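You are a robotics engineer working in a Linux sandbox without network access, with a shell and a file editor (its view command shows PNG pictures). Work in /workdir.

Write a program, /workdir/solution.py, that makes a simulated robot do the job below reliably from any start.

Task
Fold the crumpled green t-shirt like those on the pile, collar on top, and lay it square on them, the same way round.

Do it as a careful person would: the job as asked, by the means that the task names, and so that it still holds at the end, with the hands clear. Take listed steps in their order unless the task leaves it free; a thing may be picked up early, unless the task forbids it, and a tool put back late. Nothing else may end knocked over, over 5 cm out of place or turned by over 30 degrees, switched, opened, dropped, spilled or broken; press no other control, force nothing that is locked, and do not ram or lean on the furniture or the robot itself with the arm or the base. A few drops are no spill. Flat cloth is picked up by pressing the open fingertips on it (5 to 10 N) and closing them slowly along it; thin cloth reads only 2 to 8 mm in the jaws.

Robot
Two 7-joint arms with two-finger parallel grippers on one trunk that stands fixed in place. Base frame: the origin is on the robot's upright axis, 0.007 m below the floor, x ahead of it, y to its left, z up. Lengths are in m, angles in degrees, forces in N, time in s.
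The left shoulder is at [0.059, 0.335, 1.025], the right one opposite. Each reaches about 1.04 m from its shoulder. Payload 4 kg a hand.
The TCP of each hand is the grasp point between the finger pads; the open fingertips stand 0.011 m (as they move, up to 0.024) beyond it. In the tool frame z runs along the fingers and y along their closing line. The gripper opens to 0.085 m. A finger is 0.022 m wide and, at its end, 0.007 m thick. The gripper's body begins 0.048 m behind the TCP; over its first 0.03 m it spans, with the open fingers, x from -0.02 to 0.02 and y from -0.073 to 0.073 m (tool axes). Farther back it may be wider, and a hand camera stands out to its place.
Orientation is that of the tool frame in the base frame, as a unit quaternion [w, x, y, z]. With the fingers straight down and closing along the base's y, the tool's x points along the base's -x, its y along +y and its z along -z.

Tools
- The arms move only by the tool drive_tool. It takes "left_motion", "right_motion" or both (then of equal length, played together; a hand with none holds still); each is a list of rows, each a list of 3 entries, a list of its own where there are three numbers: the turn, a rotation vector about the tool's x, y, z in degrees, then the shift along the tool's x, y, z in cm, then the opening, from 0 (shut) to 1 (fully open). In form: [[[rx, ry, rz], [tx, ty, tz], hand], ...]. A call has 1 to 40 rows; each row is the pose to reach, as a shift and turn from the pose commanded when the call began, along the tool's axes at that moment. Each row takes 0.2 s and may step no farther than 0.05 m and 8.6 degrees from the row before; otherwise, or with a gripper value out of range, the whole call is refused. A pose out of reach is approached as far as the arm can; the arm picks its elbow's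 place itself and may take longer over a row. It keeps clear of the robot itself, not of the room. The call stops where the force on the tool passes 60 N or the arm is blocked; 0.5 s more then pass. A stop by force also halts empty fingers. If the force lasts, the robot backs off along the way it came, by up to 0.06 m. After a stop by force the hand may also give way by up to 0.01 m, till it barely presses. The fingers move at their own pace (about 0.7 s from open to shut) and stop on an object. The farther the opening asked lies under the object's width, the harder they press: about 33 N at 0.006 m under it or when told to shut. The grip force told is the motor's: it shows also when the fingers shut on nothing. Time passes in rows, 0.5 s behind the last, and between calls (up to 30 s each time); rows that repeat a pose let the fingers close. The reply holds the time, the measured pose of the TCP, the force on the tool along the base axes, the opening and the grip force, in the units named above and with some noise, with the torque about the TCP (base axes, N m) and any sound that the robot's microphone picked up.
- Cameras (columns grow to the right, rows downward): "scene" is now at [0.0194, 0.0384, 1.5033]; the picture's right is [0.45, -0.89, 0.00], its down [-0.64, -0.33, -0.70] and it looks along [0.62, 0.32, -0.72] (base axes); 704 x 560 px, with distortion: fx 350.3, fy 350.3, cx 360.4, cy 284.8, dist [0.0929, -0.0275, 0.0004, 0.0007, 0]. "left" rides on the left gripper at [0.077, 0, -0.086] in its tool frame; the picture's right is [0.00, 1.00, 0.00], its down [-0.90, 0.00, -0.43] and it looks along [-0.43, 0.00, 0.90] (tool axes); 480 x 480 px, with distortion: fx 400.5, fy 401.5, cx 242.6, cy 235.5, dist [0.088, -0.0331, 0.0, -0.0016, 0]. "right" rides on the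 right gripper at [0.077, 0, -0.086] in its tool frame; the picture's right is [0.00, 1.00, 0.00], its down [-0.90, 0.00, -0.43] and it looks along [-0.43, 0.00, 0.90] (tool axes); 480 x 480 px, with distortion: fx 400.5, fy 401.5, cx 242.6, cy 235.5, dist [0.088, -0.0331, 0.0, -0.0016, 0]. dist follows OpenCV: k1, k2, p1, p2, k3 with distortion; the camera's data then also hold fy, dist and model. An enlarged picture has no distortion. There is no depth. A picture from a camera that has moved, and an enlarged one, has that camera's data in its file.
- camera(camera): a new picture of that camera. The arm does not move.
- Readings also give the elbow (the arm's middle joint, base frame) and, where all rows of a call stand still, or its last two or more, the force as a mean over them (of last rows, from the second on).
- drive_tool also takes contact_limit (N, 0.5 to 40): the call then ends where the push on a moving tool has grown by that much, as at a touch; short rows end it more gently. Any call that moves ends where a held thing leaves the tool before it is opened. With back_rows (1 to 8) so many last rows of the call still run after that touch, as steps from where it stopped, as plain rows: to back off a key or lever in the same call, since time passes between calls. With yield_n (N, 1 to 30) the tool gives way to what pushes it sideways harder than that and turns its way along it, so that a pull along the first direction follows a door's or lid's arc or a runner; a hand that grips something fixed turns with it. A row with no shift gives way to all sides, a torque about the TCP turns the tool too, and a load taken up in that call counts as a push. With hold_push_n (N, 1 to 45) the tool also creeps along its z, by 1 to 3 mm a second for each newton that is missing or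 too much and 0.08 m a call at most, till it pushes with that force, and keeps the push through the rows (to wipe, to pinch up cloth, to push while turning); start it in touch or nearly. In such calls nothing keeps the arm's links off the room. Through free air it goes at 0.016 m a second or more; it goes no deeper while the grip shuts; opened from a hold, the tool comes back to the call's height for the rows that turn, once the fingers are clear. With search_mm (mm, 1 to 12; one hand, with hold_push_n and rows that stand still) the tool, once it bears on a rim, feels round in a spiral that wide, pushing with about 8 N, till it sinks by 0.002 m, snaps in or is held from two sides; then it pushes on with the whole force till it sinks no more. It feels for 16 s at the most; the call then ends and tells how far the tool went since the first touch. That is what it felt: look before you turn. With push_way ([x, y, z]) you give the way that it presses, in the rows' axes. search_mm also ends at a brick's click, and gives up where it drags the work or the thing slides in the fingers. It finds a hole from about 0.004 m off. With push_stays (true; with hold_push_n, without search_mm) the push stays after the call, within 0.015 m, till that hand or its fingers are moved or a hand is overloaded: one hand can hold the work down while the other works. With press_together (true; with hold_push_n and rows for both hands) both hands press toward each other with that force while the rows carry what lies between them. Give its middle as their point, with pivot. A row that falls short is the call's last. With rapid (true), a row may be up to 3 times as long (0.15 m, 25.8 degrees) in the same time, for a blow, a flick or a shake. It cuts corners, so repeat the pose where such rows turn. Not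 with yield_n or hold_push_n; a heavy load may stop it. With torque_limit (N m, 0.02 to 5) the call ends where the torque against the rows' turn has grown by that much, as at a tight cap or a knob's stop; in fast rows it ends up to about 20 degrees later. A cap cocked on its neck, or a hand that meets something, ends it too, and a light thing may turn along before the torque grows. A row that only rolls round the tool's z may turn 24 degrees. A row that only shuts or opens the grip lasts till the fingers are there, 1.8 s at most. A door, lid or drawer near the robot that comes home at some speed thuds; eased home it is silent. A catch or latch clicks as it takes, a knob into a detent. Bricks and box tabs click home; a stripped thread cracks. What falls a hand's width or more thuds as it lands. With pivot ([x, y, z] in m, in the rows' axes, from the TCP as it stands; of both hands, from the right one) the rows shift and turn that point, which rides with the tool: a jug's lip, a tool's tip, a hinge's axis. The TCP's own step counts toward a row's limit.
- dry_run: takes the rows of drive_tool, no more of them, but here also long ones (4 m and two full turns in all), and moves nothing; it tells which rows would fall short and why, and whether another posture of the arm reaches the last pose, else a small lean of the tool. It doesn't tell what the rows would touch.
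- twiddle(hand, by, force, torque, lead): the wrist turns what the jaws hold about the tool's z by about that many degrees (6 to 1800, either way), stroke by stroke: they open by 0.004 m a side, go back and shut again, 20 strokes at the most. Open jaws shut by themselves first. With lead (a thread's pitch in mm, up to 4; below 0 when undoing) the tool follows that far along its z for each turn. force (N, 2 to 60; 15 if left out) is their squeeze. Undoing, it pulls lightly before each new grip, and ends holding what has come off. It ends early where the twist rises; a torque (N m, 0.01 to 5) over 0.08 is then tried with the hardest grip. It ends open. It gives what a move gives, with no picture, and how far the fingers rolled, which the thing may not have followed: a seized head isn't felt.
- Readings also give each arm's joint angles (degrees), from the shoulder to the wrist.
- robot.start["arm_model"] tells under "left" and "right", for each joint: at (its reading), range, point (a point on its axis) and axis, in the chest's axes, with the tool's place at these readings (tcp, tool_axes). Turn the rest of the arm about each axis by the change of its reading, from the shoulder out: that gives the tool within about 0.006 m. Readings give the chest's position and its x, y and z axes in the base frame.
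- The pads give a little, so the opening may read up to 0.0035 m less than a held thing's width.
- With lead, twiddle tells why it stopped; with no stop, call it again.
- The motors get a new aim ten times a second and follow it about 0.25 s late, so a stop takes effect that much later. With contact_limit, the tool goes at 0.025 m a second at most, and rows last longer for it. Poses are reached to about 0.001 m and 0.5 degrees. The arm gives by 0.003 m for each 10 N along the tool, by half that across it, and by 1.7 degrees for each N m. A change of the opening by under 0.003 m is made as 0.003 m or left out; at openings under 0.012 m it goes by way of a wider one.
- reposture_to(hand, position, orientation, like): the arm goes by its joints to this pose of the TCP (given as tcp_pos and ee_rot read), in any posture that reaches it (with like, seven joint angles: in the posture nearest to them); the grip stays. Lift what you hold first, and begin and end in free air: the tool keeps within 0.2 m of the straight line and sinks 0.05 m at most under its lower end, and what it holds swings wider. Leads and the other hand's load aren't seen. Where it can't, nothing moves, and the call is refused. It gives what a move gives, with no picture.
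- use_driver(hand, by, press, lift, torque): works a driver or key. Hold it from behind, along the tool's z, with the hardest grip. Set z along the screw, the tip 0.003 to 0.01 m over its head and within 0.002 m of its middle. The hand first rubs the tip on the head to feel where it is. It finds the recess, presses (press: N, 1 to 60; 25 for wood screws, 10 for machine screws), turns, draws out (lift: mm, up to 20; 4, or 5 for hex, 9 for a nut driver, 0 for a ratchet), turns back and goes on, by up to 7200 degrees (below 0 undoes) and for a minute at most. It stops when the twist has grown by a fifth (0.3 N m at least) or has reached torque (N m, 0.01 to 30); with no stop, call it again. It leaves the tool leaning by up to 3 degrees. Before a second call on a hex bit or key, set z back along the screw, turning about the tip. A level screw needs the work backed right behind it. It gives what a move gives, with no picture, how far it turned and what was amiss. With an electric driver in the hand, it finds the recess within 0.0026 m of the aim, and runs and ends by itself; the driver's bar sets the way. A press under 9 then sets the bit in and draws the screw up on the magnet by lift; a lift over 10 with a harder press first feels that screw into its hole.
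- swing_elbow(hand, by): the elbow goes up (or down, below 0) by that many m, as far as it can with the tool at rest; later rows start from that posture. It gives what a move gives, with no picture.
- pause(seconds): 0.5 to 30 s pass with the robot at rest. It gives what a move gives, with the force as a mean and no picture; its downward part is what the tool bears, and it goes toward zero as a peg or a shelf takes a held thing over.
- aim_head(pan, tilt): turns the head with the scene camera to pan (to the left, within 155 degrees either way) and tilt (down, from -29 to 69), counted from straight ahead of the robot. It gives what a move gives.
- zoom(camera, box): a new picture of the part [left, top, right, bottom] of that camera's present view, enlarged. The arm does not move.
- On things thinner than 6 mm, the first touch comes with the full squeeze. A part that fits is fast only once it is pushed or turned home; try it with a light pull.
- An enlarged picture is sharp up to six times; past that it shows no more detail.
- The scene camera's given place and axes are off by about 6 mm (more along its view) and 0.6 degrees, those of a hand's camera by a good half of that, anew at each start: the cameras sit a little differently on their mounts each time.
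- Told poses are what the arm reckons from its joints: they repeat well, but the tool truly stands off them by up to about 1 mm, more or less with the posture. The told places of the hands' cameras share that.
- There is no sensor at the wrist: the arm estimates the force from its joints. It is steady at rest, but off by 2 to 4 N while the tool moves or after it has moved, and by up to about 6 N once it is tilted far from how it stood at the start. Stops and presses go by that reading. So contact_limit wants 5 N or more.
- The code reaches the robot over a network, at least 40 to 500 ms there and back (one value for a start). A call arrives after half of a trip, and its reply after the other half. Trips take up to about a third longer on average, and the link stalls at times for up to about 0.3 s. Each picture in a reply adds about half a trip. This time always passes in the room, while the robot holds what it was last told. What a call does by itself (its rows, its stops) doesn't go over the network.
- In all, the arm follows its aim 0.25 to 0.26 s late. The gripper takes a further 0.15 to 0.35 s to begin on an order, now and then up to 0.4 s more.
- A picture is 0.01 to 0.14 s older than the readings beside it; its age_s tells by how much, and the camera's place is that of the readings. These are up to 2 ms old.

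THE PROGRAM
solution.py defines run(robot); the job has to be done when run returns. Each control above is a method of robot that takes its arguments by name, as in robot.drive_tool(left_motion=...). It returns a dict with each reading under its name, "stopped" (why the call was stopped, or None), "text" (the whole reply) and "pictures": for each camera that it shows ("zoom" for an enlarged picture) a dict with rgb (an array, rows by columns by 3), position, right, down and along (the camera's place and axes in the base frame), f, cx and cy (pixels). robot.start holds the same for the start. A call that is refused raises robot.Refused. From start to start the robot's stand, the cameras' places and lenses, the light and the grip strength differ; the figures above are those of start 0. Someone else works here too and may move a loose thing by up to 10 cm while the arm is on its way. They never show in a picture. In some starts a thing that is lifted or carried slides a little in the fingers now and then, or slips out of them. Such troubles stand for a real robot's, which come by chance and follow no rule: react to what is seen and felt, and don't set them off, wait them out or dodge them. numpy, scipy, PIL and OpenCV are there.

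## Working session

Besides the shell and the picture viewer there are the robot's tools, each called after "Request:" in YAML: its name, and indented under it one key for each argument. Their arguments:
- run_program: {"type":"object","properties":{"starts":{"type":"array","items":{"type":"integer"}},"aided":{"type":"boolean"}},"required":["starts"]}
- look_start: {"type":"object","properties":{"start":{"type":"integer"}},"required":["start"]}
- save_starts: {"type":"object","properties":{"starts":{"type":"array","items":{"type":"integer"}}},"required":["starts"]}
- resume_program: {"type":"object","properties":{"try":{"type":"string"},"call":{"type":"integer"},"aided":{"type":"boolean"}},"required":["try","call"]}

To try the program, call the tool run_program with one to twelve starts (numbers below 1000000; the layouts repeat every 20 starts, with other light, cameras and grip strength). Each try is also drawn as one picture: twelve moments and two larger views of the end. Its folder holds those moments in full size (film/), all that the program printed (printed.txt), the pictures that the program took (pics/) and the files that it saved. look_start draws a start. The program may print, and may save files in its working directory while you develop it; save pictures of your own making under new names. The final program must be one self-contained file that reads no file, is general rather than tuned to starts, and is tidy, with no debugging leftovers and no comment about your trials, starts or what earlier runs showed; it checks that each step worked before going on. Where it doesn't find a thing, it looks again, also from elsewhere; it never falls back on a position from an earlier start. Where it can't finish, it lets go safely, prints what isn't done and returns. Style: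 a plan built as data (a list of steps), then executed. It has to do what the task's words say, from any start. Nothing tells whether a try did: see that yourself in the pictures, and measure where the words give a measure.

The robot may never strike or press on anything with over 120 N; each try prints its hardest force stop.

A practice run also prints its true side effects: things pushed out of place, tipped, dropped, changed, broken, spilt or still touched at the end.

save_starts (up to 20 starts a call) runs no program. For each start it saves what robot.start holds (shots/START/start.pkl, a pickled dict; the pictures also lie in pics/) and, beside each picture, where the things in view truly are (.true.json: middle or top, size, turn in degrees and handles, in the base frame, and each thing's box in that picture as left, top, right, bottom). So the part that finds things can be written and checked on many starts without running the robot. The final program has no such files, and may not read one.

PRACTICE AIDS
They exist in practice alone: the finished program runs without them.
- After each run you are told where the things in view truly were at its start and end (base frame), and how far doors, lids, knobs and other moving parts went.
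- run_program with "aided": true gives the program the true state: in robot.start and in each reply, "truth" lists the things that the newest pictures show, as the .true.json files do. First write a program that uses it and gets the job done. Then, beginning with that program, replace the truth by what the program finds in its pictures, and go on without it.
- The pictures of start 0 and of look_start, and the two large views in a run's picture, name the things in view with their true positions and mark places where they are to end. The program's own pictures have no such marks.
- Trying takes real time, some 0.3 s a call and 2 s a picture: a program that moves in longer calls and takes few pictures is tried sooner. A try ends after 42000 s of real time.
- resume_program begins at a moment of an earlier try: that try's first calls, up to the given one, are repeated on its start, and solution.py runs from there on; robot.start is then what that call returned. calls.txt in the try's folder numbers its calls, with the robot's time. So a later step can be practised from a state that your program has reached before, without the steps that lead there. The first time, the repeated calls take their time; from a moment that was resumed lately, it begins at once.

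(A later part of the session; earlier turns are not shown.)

```bash
cd /workdir/dev; cat p6_job.py
```

```text
# ---------------------------------------------------------------- holds and folds

# Places of the pattern by which the shirt is lifted, each with the way out of the cloth there.
SHOULDER_WAY = toward(32.0)
UPPER_SLEEVE = (np.array([-0.093, 0.2]), SHOULDER_WAY)
SHOULDER = (np.array([-0.071, 0.165]), SHOULDER_WAY)
SLEEVE_TIP = (SLEEVE, toward(78.0))
HEM_CORNER = (HEM, toward(135.0))
WAIST, WAIST_GAP = np.array([-0.215, 0.14]), 0.03
CREASE = np.array([[-0.05, 0.095], [-0.21, 0.095]])
DOUBLED = both_sides(*np.array([[-0.225, 0.16], [-0.204, 0.19], [-0.12, 0.24], [-0.01, 0.16], [0.0, 0.0], [-0.225, 0.0]]))
FOLDED_HEIGHT = 0.03

# place: the spot in the pattern's frame. miss: how far the cloth's edge there lies from the pattern's.
Spot = namedtuple("Spot", "xy place miss")
# A line along which the doubled shirt is lifted. along: the two spots' x in the frame of the finished fold.
Crease = namedtuple("Crease", "spots along side")


def hold_spot(sight, frame, hold, flip):
    """Where to pinch the shirt for one of the holds."""
    point, way = (part * flip for part in hold)
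    local = SHIRT.near(sight.outline, frame, point)
    if hold[1] is SHOULDER_WAY:
        rim = sight.outline[np.argmin(norm(sight.outline - local.world(point)))]
        stretch = point + np.linspace(-0.03, 0.03, 5)[:, None] * turned(way, 90.0)
        miss = 0.5 * norm(rim - frame.world(point)) + 1.5 * sight.gaps(local.world(stretch)).mean()
    else:
        rim = sight.outline[np.argmin(norm(sight.outline - local.world(point + 0.08 * way)))]
        miss = norm(rim - frame.world(point))
    return Spot(sight.inward(rim, 0.016), point - 0.016 * way, miss)


def hold_choices(sight, frame):
    """Kinds of two-handed holds with their spots, and what speaks against each besides the misses."""
    flips = (1.0, MIRROR)
    tips, hems = ([hold_spot(sight, frame, hold, flip) for flip in flips] for hold in (SLEEVE_TIP, HEM_CORNER))
    tops = []
    for flip, tip in zip(flips, tips):
        spots = [hold_spot(sight, frame, UPPER_SLEEVE, flip), hold_spot(sight, frame, SHOULDER, flip), tip]
        tops.append(spots[np.argmin([spot.miss + extra for spot, extra in zip(spots, TUNE["tops"])])])
    return [("top", tops, 0.0), ("hem", hems, 0.045)] + [("side", pair, 0.025) for pair in zip(tips, hems)]


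def spreading_lays(planner, kind, spots, face_up):
    """Ways to lay the shirt out face up from a hold, so that each hand can then take its own side of the waist."""
    pair = np.array([spot.place for spot in spots]) * (1.0 if face_up else MIRROR)
    along = unit(pair[0] - pair[1])
    trail = turned(along, 90.0) * np.sign(turned(along, 90.0) @ (MIDDLE - pair[0]))
    span = min(norm(pair[0] - pair[1]) - 0.006, norm(spots[0].xy - spots[1].xy) + 0.02 * (kind != "hem"))
    held = pair.mean(0) + np.outer([0.5, -0.5], along * span)
    depth = (SHIRT.loop - held[0]) @ trail
    cover = hull(SHIRT.loop[(depth > -0.03) & (depth <= depth.max() - 0.03 * (kind == "side"))])
    tilts = ((0.0, 0),) if face_up else ((40.0, 0), (0.0, 20 if kind == "top" else 60))
    waist = both_sides(WAIST)
    return [Lay(drape_way(held, trail, depth.max(), drag, 0.012 if face_up else 0.025), cover, DRAPE, tilt,
                lambda frames, cost=cost + more: cost + planner.grip_costs(frames.each(waist), ROUGHLY),
                lambda frame: planner.grips(frame.world(waist), ROUGHLY, orders=[HANDS]))
            for drag, cost in ((0.05, 0), (-0.01, 25)) for tilt, more in tilts]


def diagonal_lays(planner, span):
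    """Ways to lay the shirt out from two far corners, so that both sleeves can then be reached."""
    def lay(way):
        sleeves = np.array([[[0.04, 0.2], [0.27, -0.09]], [[0.27, 0.09], [0.04, -0.2]]]) * [way, 1]
        return Lay(drape_way(both_sides(np.array([0.0, span / 2])), np.array([way, 0.0]), 0.28, 0.03),
                   both_sides(np.array([-0.02 * way, 0.25]), np.array([0.29 * way, 0.12])), DRAPE, 0.0,
                   lambda frames: TUNE["way"] * way + sum(planner.grip_costs(frames.each(pair), ANY_WAY) for pair in sleeves))

    return [lay(1.0), lay(-1.0)]


def body_lies_flat(sight, frame):
    """Whether the waist can be pinched at both sides with nothing else caught, and the hem tells where it is."""
    def gap(points):
        return [sight.gaps(frame.world(np.array(points) * flip)).mean() for flip in (1.0, MIRROR)]

    sides = gap([[x, 0.154] for x in (-0.235, -0.25, -0.27)])
    hem = gap([[HEM[0], y] for y in (0.03, 0.07, 0.11)])
    top = sight.covers(frame.world(both_sides(np.array([-0.118, 0.13]), np.array([-0.118, 0.05]))))
    LOG("flat?", np.array(sides), np.array(hem), top)  # dbg
    return max(sides) < 0.016 and min(hem) < 0.012 and max(hem) < 0.035 and bool(top.all())


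def edge_from(loop, start, way):
    """The point at which a line from `start` leaves a loop; the start itself if it never meets it."""
    own = loop - start
    ahead = own[np.abs(own @ turned(way, 90.0)) < 0.01] @ way
    return start + np.multiply(way, np.median(ahead[ahead > ahead.max() - 0.03]) if len(ahead) else 0.0)


def find_creases(sight, laid):
    """The lines by which the doubled shirt can be lifted with all its layers; `laid` is where it was meant to lie."""
    lettering = sight.lettering()
    if not shows_whole(lettering):
        raise Setback("the chest does not lie smooth on top")
    chest = sight.view.relevel(lettering.frame.centre, sight.z + CLOTH, sight.z + 3 * CLOTH)
    frame = Rect(chest, laid.angle + wrap(lettering.frame.angle - laid.angle, 180.0), None)
    across = np.linspace(-0.1, 0.1, 9)
    thick, thin = sight.plumb_outline(0.008), sight.plumb_outline(0.004)
    slope = np.polyfit(across, [edge_from(frame.local(thick), [0, y], [-1, 0])[0] for y in across], 1)[0]
    frame = frame._replace(angle=frame.angle - np.degrees(slope))
    frame = frame._replace(centre=frame.world(-CHEST))
    thick, thin = frame.local(thick), frame.local(thin)
    fold = np.array([edge_from(thick, [-0.1, y], [-1, 0])[0] for y in across])
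    top = thin[np.abs(thin[:, 1]) < 0.1, 0].max()
    hem = {side: edge_from(thin, [-0.1, 0.125 * side], [1, 0])[0] for side in (1, -1)}
    LOG("half: slope %.1f top %.3f" % (np.degrees(slope), top), "fold", fold, "hem", hem, "width", thin[:, 1].min(), thin[:, 1].max(), "laid", laid.local(frame.centre), wrap(frame.angle - laid.angle), OWN(frame))  # dbg
    SHOW("half", sight, frame)  # dbg
    if abs(np.degrees(slope)) > 11 or np.ptp(fold) > 0.022 or not 0.195 < top - fold.mean() < 0.245:
        raise Setback("the fold across the waist is not straight or not in the middle")
    if thin[:, 1].min() > -0.17 or thin[:, 1].max() < 0.17 or min(hem.values()) < -0.058:
        raise Setback("a sleeve or the hem lies folded in")
    creases, middle = [], (top + fold.mean()) / 2 - 0.006
    for side in (1, -1):
        if hem[side] > TUNE["hem"]:
            y = CREASE[0, 1] * side
            spots = np.array([[min(CREASE[0, 0], hem[side] - 0.028), y], edge_from(thick, [-0.1, y], [-1, 0]) + [0.013, 0]])
            creases.append(Crease(frame.world(spots), spots[:, 0] - middle, side))
    if not creases:
        raise Setback("the hem does not reach up to the shoulders")
    return creases


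class LastFold:
    """Plans the fold onto the pile. The pile is slid to a station for it, where both hands can work over it."""

    def __init__(self, bench, home):
        self.planner, self.home, self.height = bench.planner(), home, bench.pile_top - bench.z
        side = np.sign(home.local(bench.table.centre)[1])
        self.stations = []
        for far in np.arange(0.0, 0.46, 0.05):
            options = [home._replace(centre=home.world([slant * far, side * far])) for slant in np.linspace(-0.16, 0.16, 9)]
            self.stations.append(min(options, key=lambda pile: norm(pile.centre)
                                     + 3 * max(0.035 - bench.table.depth(pile.corners()).min(), 0)))

    def lay(self, along, side):
        """Lays the hanging shirt down in three: the far sleeve first, back to the far crease, and over again."""
        pinched, half_width = PINCH_GAP / 2, self.home.half[1]
        chest, far, near = 2 * CREASE[0, 1] - pinched, -half_width - TUNE["comp"], half_width - pinched
        stages = [(far + 0.165, chest + 0.17, 1), (far + 0.155, chest + 0.155, 1), (far - 0.02, chest - 0.02, 1),
                  (far - 0.01, chest - 0.025, 1), (near - 0.02, 0.03, 0), (near, 0.016, 0)]
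        way = [[[along[0] + 0.001, y * side, self.height + z + TUNE["raise"] * raised],
                [along[1] - 0.001, y * side, self.height + z]] for y, z, raised in stages]
        return Lay(np.array(way), None, 0.07, 25.0)

    def room(self, station, cloth):
        """How far points of the shirt keep from the pile on its way to a station."""
        passage = Rect((self.home.centre + station.centre) / 2, self.home.angle,
                       self.home.half + np.abs(self.home.local(station.centre)) / 2)
        return -passage.depth(cloth).max(-1) - 0.025

    def twist(self, legs, side, pile):
        """By how much the fingers have to lean otherwise than is best for the cloth."""
        return sum(norm(legs[-1][hand].lean - turned([0.0, -25.0 * side], pile.angle)) + norm(legs[-3][hand].lean) / 2
                   for hand in HANDS) + TUNE["shift"] * norm(pile.centre - self.home.centre)

    @cached_property
    def twists(self):
        """The twist at each station, for each crease and each way of sharing it between the hands."""
        def twist(side, order, pile):
            headings = [pile.angle + 180.0 * round((azimuth(hand, pile.centre) - pile.angle) / 180) for hand in order]
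            legs = self.planner.lay_legs(order, headings, self.lay(CREASE[:, 0] - CHEST[0], side), pile)
            return self.twist(legs, side, pile) if legs else OUT_OF_REACH

        return {(side, order): np.array([twist(side, order, pile) for pile in self.stations])
                for side, order in product((1, -1), (HANDS, HANDS[::-1]))}

    def costs(self, frames):
        """Roughly how awkward the fold is if the doubled shirt lies in each of many frames."""
        room = np.stack([self.room(station, frames.each(DOUBLED)) for station in self.stations], -1)
        cramped = 8000 * np.maximum(0.02 - room, 0)
        return 0.1 * np.abs(wrap(frames.angle - self.home.angle)) + np.min(
            [(cramped + twists).min(-1)
             + self.planner.grip_costs(frames.each(CREASE[::int(SIDE[order[0]])] * [1, side]), SQUARELY) / 2
             for (side, order), twists in self.twists.items()], 0)

    def fits(self, frame):
        creases = [Crease(frame.world(CREASE * [1, side]), CREASE[:, 0] - CHEST[0], side) for side in (1, -1)]
        return self.best_station(creases, frame.world(DOUBLED), 1) is not None

    def best_station(self, creases, cloth, choices=3):
        free = [station for station in self.stations if self.room(station, cloth) > 0][-choices:]
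        cost, plan = min((self.carry(creases, station) for station in free), key=lambda found: found[0], default=(0, None))
        return plan and plan.frame

    def carry(self, creases, pile):
        """The cost and the carry that fold the shirt onto a pile best; the carry is None if the arms can't."""
        options = [(np.inf, None)]
        for crease in creases:
            lay = self.lay(crease.along, crease.side)
            rise = at(0.08 * turned(unit(crease.spots[0] - crease.spots[1]), -90.0 * crease.side), 0.37)
            for grip in self.planner.grips(crease.spots, SQUARELY):
                legs = self.planner.legs(grip, rise, lay, pile)
                if legs:
                    options.append((self.twist(legs, crease.side, pile) + grip.cost / 2, Carry(grip, legs, pile, lay)))
        if len(options) > 1: LASTFOLD(*min(options, key=lambda option: option[0])[::-1])  # dbg
        return min(options, key=lambda option: option[0])


# ---------------------------------------------------------------- the job

class Job:
    """The steps of the job. Each one checks its own result and raises Setback if it is not good."""

    def __init__(self, robot):
        self.bench = Bench(robot)
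        self.sight = None  # the newest look at the shirt
        self.frame = None  # where its pattern is thought to lie
        self.face_up = False
        self.on_pile = False
        self.home = None  # where the pile belongs
        self.pile_disturbed = False

    def survey(self):
        self.bench.survey()
        self.home = self.bench.pile
        DUMP("bench", dict(z=self.bench.z, pile_top=self.bench.pile_top, pile=tuple(self.home), table=tuple(self.bench.table), fix=self.bench.fix))  # dbg

    # -- making room

    def check_pile(self):
        """Looks at the pile. If the robot has not disturbed it, it belongs where it is now."""
        bench = self.bench
        bench.find_pile(bench.pile.centre, FOLDED_HEIGHT * self.on_pile)
        if not self.pile_disturbed and norm(bench.pile.centre - self.home.centre) > 0.025:
            self.home = bench.pile

    def clear_pile(self):
        """Takes the shirt off the pile if it lies on it or against it, and sees that the pile is in its place."""
        bench = self.bench
        with suppress(Setback):
            bench.find_pile(bench.pile.centre, FOLDED_HEIGHT * self.on_pile)
        sight = None if self.on_pile else bench.search_table()
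        if sight is None or sight.gaps(resample(bench.pile_shadow(sight.view), 0.005)).min() < 0.004:
            self.pile_disturbed, self.on_pile, self.frame, self.face_up = True, False, None, False
            if sight is None:
                spot, z, thickness = bench.pile.world([0.07, 0.04]), bench.pile_top, 0.02
            else:
                spot = sight.inward(sight.outline[np.argmax(bench.planner().room(sight.outline))], 0.02)
                z, thickness = bench.z, 0.005
            hand = nearer_hand(spot)
            bench.pinch({hand: easy_pose(hand, spot, z)}, bench.pile.centre, thickness)
            bench.set_aside(hand)
        self.check_pile()
        if self.pile_disturbed:
            self.return_pile()

    def return_pile(self):
        bench = self.bench
        for allowed in (0.015, 0.02, 0.025, 0.03, 0.04):
            if norm(bench.pile.centre - self.home.centre) < allowed and abs(wrap(bench.pile.angle - self.home.angle)) < 25:
                return
            bench.push_pile(self.home, FOLDED_HEIGHT * self.on_pile)
        raise GiveUp("the pile does not go back to its place")

    # -- spreading

    def spread(self):
        """Lifts and lays the shirt by better and better holds till its body lies flat, face up."""
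        self.sight, used = self.bench.look(self.bench.table.corners()), []
        for turn in range(10):
            CAP(self)  # dbg
            sight = self.sight
            match = SHIRT.find(sight.outline, self.frame)
            self.judge_face(match.frame)
            self.frame = SHIRT.near(sight.outline, match.frame, np.array([-0.35, 0.0]), 0.13)
            LOG("match %.2f up %d cover %.2f" % (match.score, self.face_up, signed_area(sight.outline) / signed_area(PATTERN)))  # dbg
            if turn and self.face_up and body_lies_flat(sight, self.frame):
                return
            known = match.score > 0.45 and signed_area(sight.outline) > 0.4 * signed_area(PATTERN)
            if not (known and len(used) < 4 and self.lay_out(match.frame, used)):
                self.open_up(*(self.known_corner(match.frame) if known else self.any_corner()))
                used = []
        raise Setback("the shirt does not come to lie flat")

    def judge_face(self, frame):
        """The print shows on the front. Where the top is flopped over, what was thought before still holds."""
        lettering = self.sight.lettering()
        if lettering.area > 9e-4 or (lettering.area > 4e-4 and self.sight.gaps(lettering.frame.centre) > 0.03):
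            self.face_up = True
        elif self.sight.covers(frame.world(both_sides(NECK - [0.03, 0.0]))).all():
            self.face_up = False

    def can_pinch(self, hand, xy):
        bench = self.bench
        return (lean_needed(hand, xy, bench.z, most=STEEPEST) < OUT_OF_REACH) & (bench.planner().room(xy) > 0.005)

    def any_corner(self):
        """A spot at a point that stands out from the heap, and the hands that take the shirt in turn from there."""
        sight = self.sight
        facing = np.sum(normals(sight.outline, 8) * unit(sight.view.eye[:2] - sight.outline), -1)
        left, right = (self.can_pinch(hand, sight.outline) for hand in HANDS)
        best = np.argmax(sight.bulges() + 0.02 * np.minimum(facing, 0) + (left | right))
        return sight.inward(sight.outline[best], 0.015), ["right" if right[best] else "left", *HANDS[::-1] * 2]

    def known_corner(self, frame):
        """The same for the clearest corner of the pattern. Each side has its hand, so that the collar ends far."""
        corners = [(hold_spot(self.sight, frame, hold, flip), HANDS[k if self.face_up else 1 - k])
                   for hold in (SLEEVE_TIP, HEM_CORNER) for k, flip in enumerate((1.0, MIRROR))]
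        for spot, hand in sorted(corners, key=lambda corner: corner[0].miss):
            if spot.miss < 0.04 and self.can_pinch(hand, spot.xy):
                return spot.xy, [hand, OTHER[hand]] * 2
        return self.any_corner()

    def open_up(self, spot, hands):
        """Takes the shirt by its farthest point again and again till two far corners are held, and lays it out."""
        bench, sight, arms = self.bench, self.sight, self.bench.arms
        planner = bench.planner()
        lane = planner.lane(0.54)
        onward = {hand: unit(lane[hand] - lane[OTHER[hand]]) for hand in HANDS}
        SHOW("heap", sight, spots=[spot])  # dbg
        for turn, (before, hand) in enumerate(zip([None] + hands, hands)):
            if before == hand:
                bench.let_go(before, away=0.035 * onward[before])
            bench.pinch({hand: easy_pose(hand, spot, bench.z)}, sight.outline.mean(0))
            if before == OTHER[hand]:
                bench.let_go(before, away=0.035 * onward[before])
                bench.park(before)
            bench.trail(hand, lane[OTHER[hand]] - TUNE["lane"] * onward[hand], lane[hand], shakes=3)
            sight = bench.look(np.vstack([end + 0.1 * toward(np.arange(0.0, 360, 45)) for end in lane.values()]))
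            loop = sight.plumb_outline(0.005)
            lengths = norm(loop - arms.pose[hand].tip[:2])
            spot = sight.inward(loop[np.argmax(lengths + 2 * sight.bulges() - (lengths < lengths.max() - 0.04))], 0.015)
            SHOW("rope", sight, spots=[spot], text="%.3f" % lengths.max())  # dbg
            if arms.width(hand) < 0.0008 or lengths.max() > 0.53:
                raise Setback("the shirt has slipped out of the fingers")
            if lengths.max() > 0.45 - 0.01 * turn:
                break
        grip = Grip(0.0, HANDS, {hand: arms.pose[hand], OTHER[hand]: easy_pose(OTHER[hand], spot, bench.z)})
        lays = diagonal_lays(planner, norm(at(spot, bench.z) - arms.pose[hand].tip) + 0.004)
        if not self.carry(sight, planner.carry([grip], 0.15 * UP, lays)):
            raise Setback("the hands cannot lay the shirt out from there")
        self.frame, self.face_up = None, False

    def lay_out(self, frame, used):
        """Lays the shirt out anew by the hold that lies most open; tells whether there was one."""
        sight, planner = self.sight, self.bench.planner()
        choices = [(sum(spot.miss for spot in spots) + extra + 0.025 * used.count(kind), kind, spots)
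                   for kind, spots, extra in hold_choices(sight, frame)]
        LOG("holds", [(c[1], round(c[0], 3), np.round([s.miss for s in c[2]], 3), np.round([s.place[1] for s in c[2]], 2)) for c in choices])  # dbg
        for cost, kind, spots in sorted(choices, key=lambda choice: choice[0]):
            if cost > 0.2:
                break
            pair = np.array([spot.xy for spot in spots])
            rise = at(0.5 * (sight.outline.mean(0) - pair.mean(0)), 0.25)
            LOG("hold", kind); SHOW("open", sight, frame, spots=pair, text="%s up %d" % (kind, self.face_up))  # dbg
            if self.carry(sight, planner.carry(planner.grips(pair, ANY_WAY, 0.03), rise,
                                               spreading_lays(planner, kind, spots, self.face_up))):
                used.append(kind)
                self.face_up = True
                return True
        return False

    def carry(self, sight, plan, thickness=0.003):
        """Runs a carry over the table, if there is one, and looks at the result."""
        if plan:
            self.bench.carry(sight, plan, thickness)
            self.sight, self.frame = self.bench.look(plan.frame.world(plan.lay.cover)), plan.frame
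        return bool(plan)

    # -- folding

    def fold_in_half(self):
        """Lifts the shirt by both sides of its waist and lays it down doubled, with the chest on top."""
        sight, spots = self.sight, []
        for side in (1, -1):
            local = SHIRT.near(sight.outline, self.frame, np.array([-0.3, 0.15 * side]), 0.14)
            rim = edge_from(local.local(sight.outline), [-0.245, 0.0], [0, side])
            spots.append(local.world([WAIST[0], rim[1] - 0.014 * side]))
        SHOW("flat", sight, self.frame, spots=spots)  # dbg
        self.check_pile()
        planner, last = self.bench.planner(), LastFold(self.bench, self.home)
        held = both_sides(np.array([WAIST[0] + WAIST_GAP / 2, min(norm(spots[0] - spots[1]) / 2 + 0.004, 0.143)]))
        lays = [Lay(drape_way(held, np.array([1.0, 0.0]), -held[0, 0] + 0.005, 0.03), DOUBLED * [1.0, 0.88], 0.12, tilt,
                    lambda frames, cost=cost: cost + last.costs(frames), last.fits)
                for tilt, cost in ((25.0, 0), (0.0, 60))]
        grips, rise = planner.grips(np.array(spots), ROUGHLY, WAIST_GAP), at(-0.1 * toward(self.frame.angle), 0.24)
        if not self.carry(sight, planner.carry(grips, rise, lays), 0.004):
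            raise Setback("the hands cannot double the shirt where it lies")
        find_creases(self.sight, self.frame)

    def fetch_pile(self):
        bench = self.bench
        self.check_pile()
        station = LastFold(bench, self.home).best_station(find_creases(self.sight, self.frame), self.sight.outline)
        if station is None:
            raise Setback("the hands cannot take the shirt to the pile from where it lies")
        for allowed in (0.025, 0.035, 0.045, 0.06):
            if norm(bench.pile.centre - station.centre) < allowed:
                return
            self.pile_disturbed = True
            bench.slide_pile(station.centre)
        raise Setback("the pile does not follow the fingers")

    def fold_onto_pile(self):
        """Lifts the doubled shirt along one crease, so that this side falls under, and folds it onto the pile."""
        bench = self.bench
        sight = bench.look(self.sight.outline)
        _, plan = LastFold(bench, self.home).carry(find_creases(sight, self.frame), bench.pile)
        if plan is None:
            raise Setback("the hands cannot take the shirt to the pile from where it lies")
        SHOW("crease", sight, spots=[pose.tip for pose in plan.grip.poses.values()])  # dbg
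        bench.carry(sight, plan, 0.006)
        self.on_pile = True

    def inspect(self):
        """From above, nothing may stand out over the pile, and the print must lie square in its middle."""
        bench, pile = self.bench, self.bench.pile
        view = bench.look_down(at(pile.centre, bench.pile_top + FOLDED_HEIGHT))
        grid, level = Grid(pile._replace(half=pile.half + 0.07), 0.001), bench.pile_top + FOLDED_HEIGHT / 2
        image = view.from_above(grid, level)
        FINAL(self, view, grid, image)  # dbg
        found = patches(green_mask(image), 0.02 / grid.cell ** 2)
        lettering = find_lettering(grid, image, found[0]) if found else Lettering(None, 0.0)
        if not shows_whole(lettering):
            raise Setback("the chest does not lie smooth on top of the pile")
        loop = pile.local(grid.outline(found[0]))
        overhang = np.r_[loop.max(0) - pile.half, -loop.min(0) - pile.half]
        astray = pile.local(view.relevel(lettering.frame.centre, level, bench.pile_top + FOLDED_HEIGHT))
        askew = wrap(lettering.frame.angle - pile.angle, 180.0)
        LOG("inspect", overhang, astray, askew, lettering); print("inspect", overhang, astray, round(askew))  # dbg
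        if overhang.max() > 0.022 or np.abs(astray).max() > 0.02 or abs(askew) > 9:
            raise Setback("the shirt does not lie square on the pile")

    def wind_up(self):
        """Leaves the place safe and in order when the job cannot be finished."""
        self.bench.free_hands()
        if self.pile_disturbed:
            with suppress(Setback):
                self.check_pile()
            self.return_pile()


# again: the step from which the work is taken up after a setback.
Step = namedtuple("Step", "goal action again")
PLAN = [
    Step("find the shirt and the pile", Job.survey, Job.survey),
    Step("have the shirt lie clear of the pile", Job.clear_pile, Job.clear_pile),
    Step("spread the shirt face up", Job.spread, Job.clear_pile),
    Step("fold its lower half under", Job.fold_in_half, Job.clear_pile),
    Step("slide the pile to where both hands reach", Job.fetch_pile, Job.clear_pile),
    Step("fold the sides under and lay it on the pile", Job.fold_onto_pile, Job.clear_pile),
    Step("have it lie neat and square on the pile", Job.inspect, Job.clear_pile),
    Step("push the pile back to its place", Job.return_pile, Job.return_pile),
]
MOST_SETBACKS, LAST_RESTART = 14, 1700.0


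def run(robot):
    job, done, setbacks = Job(robot), 0, 0
    try:
        while done < len(PLAN):
            step = PLAN[done]
            try:
                LOG("STEP", step.goal, job.bench.arms.state["clock"])  # dbg
                step.action(job)
                done += 1
            except (Setback, robot.Refused) as trouble:
                setbacks += 1
                LOG("SETBACK", trouble)  # dbg
                if setbacks > MOST_SETBACKS or job.bench.arms.state["clock"] > LAST_RESTART:
                    raise GiveUp(str(trouble)) from trouble
                print(f"Trying again, since {trouble}.")
                with suppress(Setback, robot.Refused):
                    job.bench.free_hands()
                done = [other.action for other in PLAN].index(step.again)
    except GiveUp as reason:
        with suppress(Setback, GiveUp, robot.Refused):
            job.wind_up()
        print(f"Stopped, since {reason}. Not done: " + "; ".join(step.goal for step in PLAN[done:]) + ".")
    else:
        print("The shirt lies folded on the pile.")
```

```bash
cd /workdir/dev; cat p3_arms.py p4_cell.py
```

```text
# ---------------------------------------------------------------- arms

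ARM_AXIS = {"left": np.array([0.06, 0.33]), "right": np.array([0.06, -0.33])}
SHOULDER_Z = 1.025
UPPER_ARM, FOREARM, WRIST_TO_TIP = 0.4208, 0.3143, 0.3335
TIP_BEYOND_TCP = 0.024
CAMERA_FROM_TIP = np.array([0.077, 0.0, -0.11])
FULL_GAP = 0.085
WRIST_NEAR, WRIST_FAR, WRIST_BEND, WRIST_ROLL = 0.29, 0.718, 108.0, 140.0
OUT_OF_REACH = 500.0

# tip: the end of the shut fingers. heading: where the camera's side points. lean: the way and
# the angle by which the fingers point off the vertical. gap: the opening in m.
Pose = namedtuple("Pose", "tip heading lean gap")


def finger_axis(lean):
    angle = np.radians(norm(lean))
    return at(unit(lean) * np.sin(angle)[..., None], -np.cos(angle))


def tool_turn(pose):
    return (Rotation.from_rotvec([pose.lean[1], -pose.lean[0], 0.0], degrees=True)
            * Rotation.from_euler("xz", [180.0, pose.heading], degrees=True))


def pose_of(tip, turn, gap):
    axis = turn.apply(UP)
    lean = unit(axis[:2]) * np.degrees(np.arccos(np.clip(-axis[2], -1, 1)))
    upright = Rotation.from_rotvec([lean[1], -lean[0], 0.0], degrees=True).inv() * turn
    return Pose(tip, float(bearing(upright.apply([1.0, 0, 0]))), lean, gap)


def azimuth(hand, xy):
    """The direction of the arm's plane when its hand is over xy."""
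    return bearing(np.asarray(xy)[..., :2] - ARM_AXIS[hand])


def arm_shape(hand, tip, lean):
    """Elbow and wrist with the elbow up, the wrist's distance from the shoulder and its bend."""
    axis = finger_axis(lean)
    wrist = tip - WRIST_TO_TIP * axis
    shoulder = at(ARM_AXIS[hand], SHOULDER_Z)
    out = wrist - shoulder
    span = norm(out)
    rise = np.arccos(np.clip((UPPER_ARM ** 2 + span ** 2 - FOREARM ** 2) / (2 * UPPER_ARM * span), -1, 1))
    slope = np.arctan2(out[..., 2], norm(out[..., :2])) + rise
    elbow = shoulder + UPPER_ARM * at(unit(out[..., :2]) * np.cos(slope)[..., None], np.sin(slope))
    bend = np.degrees(np.arccos(np.clip(np.sum(unit(wrist - elbow) * axis, -1), -1, 1)))
    return elbow, wrist, span, bend


def strain(hand, tip, lean):
    """By how many m a pose lies outside what the arm does with ease."""
    _, _, span, bend = arm_shape(hand, tip, lean)
    return (np.maximum(span - WRIST_FAR, 0) + np.maximum(WRIST_NEAR - span, 0)
            + 0.004 * np.maximum(bend - WRIST_BEND, 0))


def within_reach(hand, pose):
    """The pose with the least added lean that lets the arm reach it."""
    if strain(hand, pose.tip, pose.lean) == 0:
        return pose
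    extra = np.arange(-60.0, 105.0, 0.5)
    leans = pose.lean + extra[:, None] * toward(azimuth(hand, pose.tip))
    return pose._replace(lean=leans[np.argmin(strain(hand, pose.tip, leans) + 3e-4 * np.abs(extra))])


@lru_cache(maxsize=None)
def least_leans(z, most):
    """By distance in cm and by the lean's angle to the arm's plane in 5 degree steps: the least lean that reaches."""
    radii, leans = np.arange(0.0, 1.2, 0.01)[:, None], np.arange(0.0, most + 1, 3.0)
    tips = at(ARM_AXIS["left"] + radii[..., None, None] * toward(0.0), z)
    fine = strain("left", tips, leans[:, None] * toward(np.arange(0.0, 91, 5))[:, None]) == 0
    return np.where(fine.any(-1) & (radii > 0.3), leans[fine.argmax(-1)], OUT_OF_REACH)


def lean_needed(hand, xy, z, off=0.0, most=96):
    """The lean that reaching over xy at height z takes, if it is `off` degrees out of the arm's plane."""
    radius = np.minimum(np.int32(norm(np.asarray(xy)[..., :2] - ARM_AXIS[hand]) * 100 + 1), 119)
    return least_leans(round(float(z), 2), most)[radius, np.int32(off / 5 + 0.5)]


# Balls (x, y, z from the tip in the tool's axes, and radius) that cover gripper, cameras and wrist.
HAND_BALLS = np.array([[0, 0, -0.015, 0.02], [0, 0, -0.05, 0.03], [0, 0.025, -0.09, 0.035],
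                       [0, -0.025, -0.09, 0.035], [0, 0, -0.14, 0.045], [0.077, 0, -0.115, 0.025],
                       [-0.05, 0, -0.13, 0.03], [0.055, 0.02, -0.185, 0.035], [0.055, -0.02, -0.185, 0.035],
                       [0, 0, -0.2, 0.042], [0, 0, -0.26, 0.045], [0, 0, -0.33, 0.06]])
BODY_RADII = np.r_[HAND_BALLS[:, 3], np.full(12, 0.065)]


def body_balls(hand, pose):
    """The middles of the balls that cover hand and arm."""
    elbow, wrist, _, _ = arm_shape(hand, pose.tip, pose.lean)
    links = np.vstack([np.linspace(at(ARM_AXIS[hand], SHOULDER_Z), elbow, 6), np.linspace(elbow, wrist, 6)])
    return np.vstack([pose.tip + tool_turn(pose).apply(HAND_BALLS[:, :3]), links])


def clearance(poses):
    """The free space between the two arms."""
    a, b = (body_balls(hand, poses[hand]) for hand in HANDS)
    return float(np.min(norm(a[:, None] - b) - BODY_RADII[:, None] - BODY_RADII))


def outward(xy):
    """The direction halfway between those of the two arms."""
    return (azimuth("left", xy) + azimuth("right", xy)) / 2


def kept_apart(poses):
    """Both poses in reach, with the wrists leaned away from each other as far as the arms need."""
    poses = {hand: within_reach(hand, pose) for hand, pose in poses.items()}
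    for _ in range(7):
        if not -0.08 < clearance(poses) < 0.028:
            break
        poses = max(({**poses, hand: within_reach(hand, pose._replace(lean=pose.lean + step))}
                     for hand, pose in poses.items()
                     for step in 8 * toward(bearing(poses[OTHER[hand]].tip - pose.tip) + np.array([-60, 0, 60]))),
                    key=clearance)
    return poses


def between(hand, start, end, share, swing):
    """A pose on the way from one to another: straight, or swung round the arm's upright axis."""
    tip = start.tip + share * (end.tip - start.tip)
    if swing:
        a, b = start.tip[:2] - ARM_AXIS[hand], end.tip[:2] - ARM_AXIS[hand]
        angle, radius = bearing(a) + share * (bearing(b) - bearing(a)), norm(a) + share * (norm(b) - norm(a))
        tip = at(ARM_AXIS[hand] + radius * toward(angle), tip[2])
    first, last = (azimuth(hand, p.tip) + wrap(p.heading - azimuth(hand, p.tip)) for p in (start, end))
    lean = sum(weight * turned(p.lean, azimuth(hand, tip) - azimuth(hand, p.tip))
               for weight, p in ((1 - share, start), (share, end)))
    return Pose(tip, first + share * (last - first), lean, end.gap)


def shifted(pose, by, **changes):
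    return pose._replace(tip=pose.tip + by, **changes)


def park_pose(hand):
    tip = at(ARM_AXIS[hand] + 0.4 * toward(62.0 * SIDE[hand]), 1.03)
    return Pose(tip, float(azimuth(hand, tip)), np.zeros(2), 0.05)


class Arms:
    """Moves the hands through poses given in the base frame."""

    def __init__(self, robot):
        self.robot = robot
        self.state = robot.start
        self.pose = {hand: self.measured(hand, FULL_GAP) for hand in HANDS}

    def call(self, control, **arguments):
        reply = getattr(self.robot, control)(**arguments)
        if "left_tcp_pos" in reply:
            self.state = reply
        return reply

    def measured(self, hand, gap):
        w, x, y, z = self.state[hand + "_ee_rot"]
        turn = Rotation.from_quat([x, y, z, w])
        return pose_of(self.state[hand + "_tcp_pos"] + TIP_BEYOND_TCP * turn.apply(UP), turn, gap)

    def locate(self, *hands):
        """Takes the measured place of the fingertips as the one that later moves start from."""
        for hand in hands:
            self.pose[hand] = self.pose[hand]._replace(tip=self.measured(hand, 0.0).tip)

    def width(self, hand):
        return self.state[hand + "_width"]

    def force(self, hand):
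        return np.array(self.state[hand + "_wrist_force"], float)

    def rows(self, legs, speed, swing):
        """Poses 0.2 s apart along legs, each leg a dict of the poses that it ends in."""
        hands = [hand for hand in HANDS if any(hand in leg for leg in legs)]
        now, rows = {hand: self.pose[hand] for hand in hands}, []
        for leg in legs:
            goal = {hand: leg.get(hand, now[hand]) for hand in hands}
            pace = leg.get("speed", speed)

            def on_way(share):
                return {hand: within_reach(hand, between(hand, now[hand], goal[hand], share, swing))
                        for hand in hands}

            shares = np.linspace(0, 1, 13)
            marks = [on_way(share) for share in shares]
            effort = np.zeros(len(shares) - 1) + 1e-6
            for hand in hands:
                turns = Rotation.concatenate([tool_turn(mark[hand]) for mark in marks])
                angles = np.degrees((turns[:-1].inv() * turns[1:]).magnitude())
                steps = norm(np.diff([mark[hand].tip for mark in marks], axis=0))
                effort = np.maximum.reduce([effort, steps / (0.2 * pace), angles / max(6.5, 28 * pace)])
            run = np.r_[0, np.cumsum(effort)]
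            count = max(int(np.ceil(run[-1])), leg.get("rows", 1))
            rows += [on_way(share) for share in np.interp(np.linspace(0, run[-1], count + 1)[1:], run, shares)]
            now = goal
        return rows

    def least_clearance(self, rows):
        return min(clearance({**self.pose, **row}) for row in rows[::-2])

    def move(self, *legs, speed=0.22, swing=False, **options):
        """Runs the legs; tells whether a touch that was asked for ended them."""
        rows = self.rows(legs, speed, swing)
        if self.least_clearance(rows) < min(0.005, clearance(self.pose) - 0.005):
            raise Setback("the arms would be in each other's way")
        for first in range(0, len(rows), 40):
            part, motions, rapid = rows[first:first + 40], {}, False
            for hand in part[0]:
                poses = [self.pose[hand]] + [row[hand] for row in part]
                turns = Rotation.concatenate([tool_turn(pose) for pose in poses])
                places = [pose.tip for pose in poses] - TIP_BEYOND_TCP * turns.apply(UP)
                tcp, turn = places[0], turns[0]
                rapid |= bool(norm(np.diff(places, axis=0)).max() > 0.0495
                              or np.degrees((turns[:-1].inv() * turns[1:]).magnitude()).max() > 8.4)
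                motions[hand + "_motion"] = [
                    [spin.tolist(), shift.tolist(), min(float(row[hand].gap / FULL_GAP), 1.0)] for spin, shift, row in
                    zip((turn.inv() * turns[1:]).as_rotvec(degrees=True), 100 * turn.inv().apply(places[1:] - tcp), part)]
            stopped = self.call("drive_tool", **motions, **options, **({"rapid": True} if rapid else {}))["stopped"]
            for hand, pose in part[-1].items():
                reached = self.measured(hand, pose.gap)
                astray = np.degrees((tool_turn(pose).inv() * tool_turn(reached)).magnitude())
                short = (norm(reached.tip - pose.tip) > 0.012 or astray > 4) and norm(self.force(hand)) < 8
                self.pose[hand] = reached if stopped or short else pose
            if stopped and "contact_limit" not in options:
                raise Setback("a move was stopped: " + stopped)
            if stopped:
                return True
        return False

    def straighten(self, hand):
        """Parks an arm with the elbow up and the wrist in the middle of its range."""
        pose = park_pose(hand)
        x, y, z, w = (float(v) for v in tool_turn(pose).as_quat())
        self.call("reposture_to", hand=hand, position=(pose.tip + TIP_BEYOND_TCP * UP).tolist(),
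                  orientation=[w, x, y, z], like=[-SIDE[hand] * pose.heading, 13, 0, 90, 0, 77, 0])
        self.pose[hand] = self.measured(hand, self.pose[hand].gap)


# ---------------------------------------------------------------- planning what two hands carry

FREE, CARRY, DRAPE, GENTLE = 0.5, 0.24, 0.17, 0.1
PINCH_GAP = 0.04
STEEPEST = 51
SQUARELY, ROUGHLY, ANY_WAY = 24, 72, 90

# order: the hands on the first and the second spot.
Grip = namedtuple("Grip", "cost order poses")
# A way of laying cloth down, in a frame of its own. way: the two held points at each stage, with their heights
# over the table. cover: where the cloth ends. tilt: how far the fingers lean toward the cloth at the end.
# later: roughly how awkward the next step is, for an array of frames. fits: whether it can be done, for one frame.
Lay = namedtuple("Lay", "way cover speed tilt later fits", defaults=(None, lambda frame: True))
Carry = namedtuple("Carry", "grip legs frame lay")


def drape_way(held, trail, length, drag, end=0.012):
    """Stages that lay hanging cloth down foot first; it comes to lie along `trail` from the two held points."""
    stages = ((length + drag + 0.01, length + 0.025), (drag + 0.03, end + 0.02), (0.0, end))
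    return np.array([at(held + trail * back, height) for back, height in stages])


def skew_cost(pairs):
    """How awkward it is for the arms that one hand stands behind the other; the left hand's points come first."""
    line = pairs[..., 0, :] - pairs[..., 1, :]
    skew = wrap(bearing(line) - outward(pairs.mean(-2)) - 90)
    return (0.002 * skew ** 2 + 0.7 * np.maximum(np.abs(skew) - 55, 0)) * 0.35 / norm(line)


def swing_to(grip, pair):
    """By how much the hands turn together from a grip to a pair of points."""
    first, second = (grip.poses[hand].tip for hand in grip.order)
    return wrap(bearing(pair[..., 0, :] - pair[..., 1, :]) - bearing(first - second))


class Planner:
    """Chooses grips, and places to lay cloth down, on a table at height z with one area to keep off."""

    def __init__(self, table, z, keep_off):
        self.table, self.z, self.keep_off = table, z, keep_off

    def room(self, xy):
        return np.minimum(self.table.depth(xy), -self.keep_off.depth(xy))

    def lane(self, length):
        """Each hand's end of a free stretch of the table that both hands can work along."""
        middles = Grid(self.table, 0.02).points().reshape(-1, 1, 2)
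        half = length / 2 * toward(np.arange(30.0, 151, 5))
        cost = 0.0
        for hand in HANDS:
            own, other = middles + SIDE[hand] * half, middles - SIDE[hand] * half
            cost = (cost + lean_needed(hand, own, self.z) + 0.4 * lean_needed(hand, other, self.z + 0.55)
                    + 1000 * np.maximum(0.13 - self.room(own), 0)
                    + 600 * np.maximum(0.48 - norm(own - ARM_AXIS[hand]), 0)
                    + 600 * np.maximum(0.33 - norm(own - park_pose(hand).tip[:2]), 0))
        i, j = np.unravel_index(np.argmin(cost), cost.shape)
        return {hand: middles[i, 0] + SIDE[hand] * half[j] for hand in HANDS}

    def pinch_poses(self, hand, spot, line, play, gap):
        """Poses that put both fingertips on a spot and shut them across `line`, give or take `play` degrees.

        There is one list, easiest first, for each way round that the hand can stand."""
        arm, tip = float(azimuth(hand, spot)), at(spot, self.z)
        leans = np.arange(-27.0, STEEPEST + 1, 3.0)
        if play == ANY_WAY:
            ways = [[(roll, 0.0) for roll in (0.0, -35.0, 35.0, -70.0, 70.0)]]
        else:
            ways = [[(wrap(line - arm + back) + askew, askew) for askew in range(-play, play + 1, 12)]
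                    for back in (0, 180)]
        lists = []
        for rolls in ways:
            found = []
            for roll, askew in rolls:
                heading = arm + roll
                fine = leans[(strain(hand, tip, leans[:, None] * toward(heading)) == 0) & (abs(roll) < WRIST_ROLL)]
                found += [(abs(lean) + 0.1 * abs(roll) + 1.3 * abs(askew), Pose(tip, heading, lean * toward(heading), gap))
                          for lean in fine[(fine - min(fine, key=abs, default=0.0)) % 9 == 0]]
            lists.append(sorted(found, key=lambda option: option[0])[:12])
        return [found for found in lists if found]

    def grips(self, spots, play, gap=PINCH_GAP, orders=(HANDS, HANDS[::-1])):
        """The different ways in which the two hands can pinch two spots with the arms apart, easiest first."""
        line, grips = float(bearing(spots[1] - spots[0])), []
        for order in orders:
            for options in product(*(self.pinch_poses(hand, spot, line, play, gap) for hand, spot in zip(order, spots))):
                a, b = (np.array([body_balls(hand, pose) for _, pose in own]) for hand, own in zip(order, options))
                space = (norm(a[:, None, :, None] - b[:, None]) - BODY_RADII[:, None] - BODY_RADII).min((2, 3))
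                costs = np.add.outer(*([cost for cost, _ in own] for own in options)) + 600 * np.maximum(0.04 - space, 0)
                i, j = np.unravel_index(np.argmin(costs + OUT_OF_REACH * (space < 0.015)), costs.shape)
                if space[i, j] >= 0.015:
                    grips.append(Grip(costs[i, j], order, dict(zip(order, (options[0][i][1], options[1][j][1])))))
        return sorted(grips, key=lambda grip: grip.cost)

    def grip_costs(self, pairs, play):
        """Roughly how awkward pairs of spots are to pinch, the first of each by the left hand."""
        line, cost = bearing(pairs[..., 0, :] - pairs[..., 1, :]), skew_cost(pairs)
        for k, hand in enumerate(HANDS):
            spot = pairs[..., k, :] + 0.02 * unit(pairs[..., k, :] - ARM_AXIS[hand])
            off = np.abs(wrap(line - azimuth(hand, spot), 180.0)) * (play != ANY_WAY)
            cost = cost + np.min([lean_needed(hand, spot, self.z, np.maximum(off - askew, 0), STEEPEST) + 1.3 * askew
                                  for askew in range(0, play, 18)], 0)
        return cost

    def lay_costs(self, order, lay, frames):
        """How awkward a lay is in each of many frames."""
        room = self.room(frames.each(lay.cover)).min(-1)
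        cost = 400 * np.maximum(0.05 - room, 0) + 8000 * np.maximum(0.015 - room, 0) + lay.later(frames)
        ways = np.stack([frames.each(lay.way[:, order.index(hand)]) for hand in HANDS], -2)
        for k, hand in enumerate(HANDS):
            cost = cost + 300 * np.maximum(0.42 - norm(ways[..., k, :] - ARM_AXIS[hand]).min(-1), 0)
            for stage, height in enumerate(lay.way[:, k, 2]):
                weight, most = (0.7, STEEPEST) if height < 0.08 else (0.25, 96)
                cost = cost + weight * lean_needed(hand, ways[..., stage, k, :], self.z + height, most=most)
        return cost + skew_cost(ways[..., [0, -1], :, :]).sum(-1)

    def leg(self, order, tips, headings, leans, speed):
        """A leg to two points with the arms apart; None if they can't get there."""
        poses = kept_apart({hand: Pose(*parts, 0.0) for hand, *parts in zip(order, tips, headings, leans)})
        if clearance(poses) > 0.013 and all(self.can_take(hand, pose) for hand, pose in poses.items()):
            return {**poses, "speed": speed}
        return None

    def lay_legs(self, order, headings, lay, frame):
        way = at(frame.world(lay.way[..., :2]), self.z + lay.way[..., 2])
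        tilt, legs = lay.tilt * unit((way[-2] - way[-1]).mean(0)[:2]), []
        for stage in reversed(range(len(way))):
            legs.insert(0, self.leg(order, way[stage], headings, [tilt * (stage >= len(way) - 2)] * 2, lay.speed))
            if legs[0] is None:
                return None
        return legs

    def legs(self, grip, rise, lay, frame):
        """From a grip up by `rise`, over with the hands turning as one, and along the lay; None if the arms can't."""
        start, headings, leans, _ = (np.array(part) for part in zip(*(grip.poses[hand] for hand in grip.order)))
        goal = at(frame.world(lay.way[0, :, :2]), self.z + lay.way[0, :, 2])
        swing = swing_to(grip, goal)
        laying = self.lay_legs(grip.order, headings + swing, lay, frame)
        if laying is None:
            return None
        while norm(rise[:2]) > 0.01 and any(lean_needed(hand, tip, tip[2]) > 70
                                            for hand, tip in zip(grip.order, start + rise)):
            rise = rise * [0.6, 0.6, 1.0]
        marks = [(start + 0.15 * rise, 0.0, GENTLE), (start + rise, 0.0, CARRY)]
        for share, speed in ((0.25, CARRY), (0.5, CARRY), (0.7, CARRY), (0.88, DRAPE)):
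            middle = (1 - share) * (start.mean(0) + rise) + share * goal.mean(0)
            span = (1 - share) * norm(start[0] - start[1]) + share * norm(goal[0, :2] - goal[1, :2])
            half = at(span / 2 * toward(bearing(start[0] - start[1]) + share * swing), 0.0)
            marks.append(([middle + half, middle - half], share, speed))
        lifting = [self.leg(grip.order, tips, headings + share * swing, (1 - share) * turned(leans, share * swing), speed)
                   for tips, share, speed in marks]
        settling = [{**laying[0], "speed": 0.06}, {**laying[0], "rows": 2}]
        return lifting + settling + laying[1:] if all(lifting) else None

    def can_take(self, hand, pose):
        return (strain(hand, pose.tip, pose.lean) < 0.002 and abs(pose.heading - azimuth(hand, pose.tip)) < WRIST_ROLL + 5
                and (body_balls(hand, pose)[:, 2] - BODY_RADII)[2:].min() > self.z + 0.004)

    def carry(self, grips, rise, lays):
        """The grip, the place and the legs that do one of the lays with most ease; None if none can be done."""
        places = Grid(self.table, 0.025).points().reshape(-1, 2)
        farther = np.maximum(*(norm(places - axis) for axis in ARM_AXIS.values()))
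        places, trials = places[(self.room(places) > 0.02) & (farther < 1.2)], []
        for order, lay in product(sorted({grip.order for grip in grips}), lays):
            turns = np.arange(-80.0, 105.0, 8.0) + 90.0 * SIDE[order[0]] - bearing(np.subtract(*lay.way[0]))
            origins = places[:, None] - turned(lay.way[-1, :, :2].mean(0), turns)
            costs = self.lay_costs(order, lay, Rect(origins, turns, None))
            ends = origins[:, :, None, None] + turned(lay.way[[0, -1], :, :2], turns[:, None, None])
            for grip in (grip for grip in grips if grip.order == order):
                swing = swing_to(grip, ends)
                rolls = [np.abs(grip.poses[hand].heading + swing - azimuth(hand, ends[..., k, :]))
                         for k, hand in enumerate(order)]
                turning = 0.06 * np.abs(swing) + 3 * np.maximum(np.maximum(*rolls) - WRIST_ROLL + 15, 0)
                trials.append((grip, lay, origins, turns, costs + grip.cost + turning.max(-1)))
        for _ in range(60 if trials else 0):
            grip, lay, origins, turns, costs = min(trials, key=lambda trial: trial[-1].min())
            i, j = np.unravel_index(np.argmin(costs), costs.shape)
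            frame = Rect(origins[i, j], turns[j], None)
            legs = self.room(frame.world(lay.cover)).min() > 0 and self.legs(grip, rise, lay, frame)
            if legs and lay.fits(frame):
                LOG("plan", _, "cost %.0f" % costs[i, j], "skew", -80 + 8 * j, grip.order, "tilt", lay.tilt, "grip %.0f" % grip.cost)  # dbg
                return Carry(grip, legs, frame, lay)
            if _ < 2: LOG("rejected cost %.0f" % costs[i, j], -80 + 8 * j, "room %.3f" % self.room(frame.world(lay.cover)).min(), bool(legs))  # dbg
            costs[norm(places - places[i]) < 0.07, j] += OUT_OF_REACH
            costs[:, max(j - 1, 0):j + 2] += 4
        return None
```

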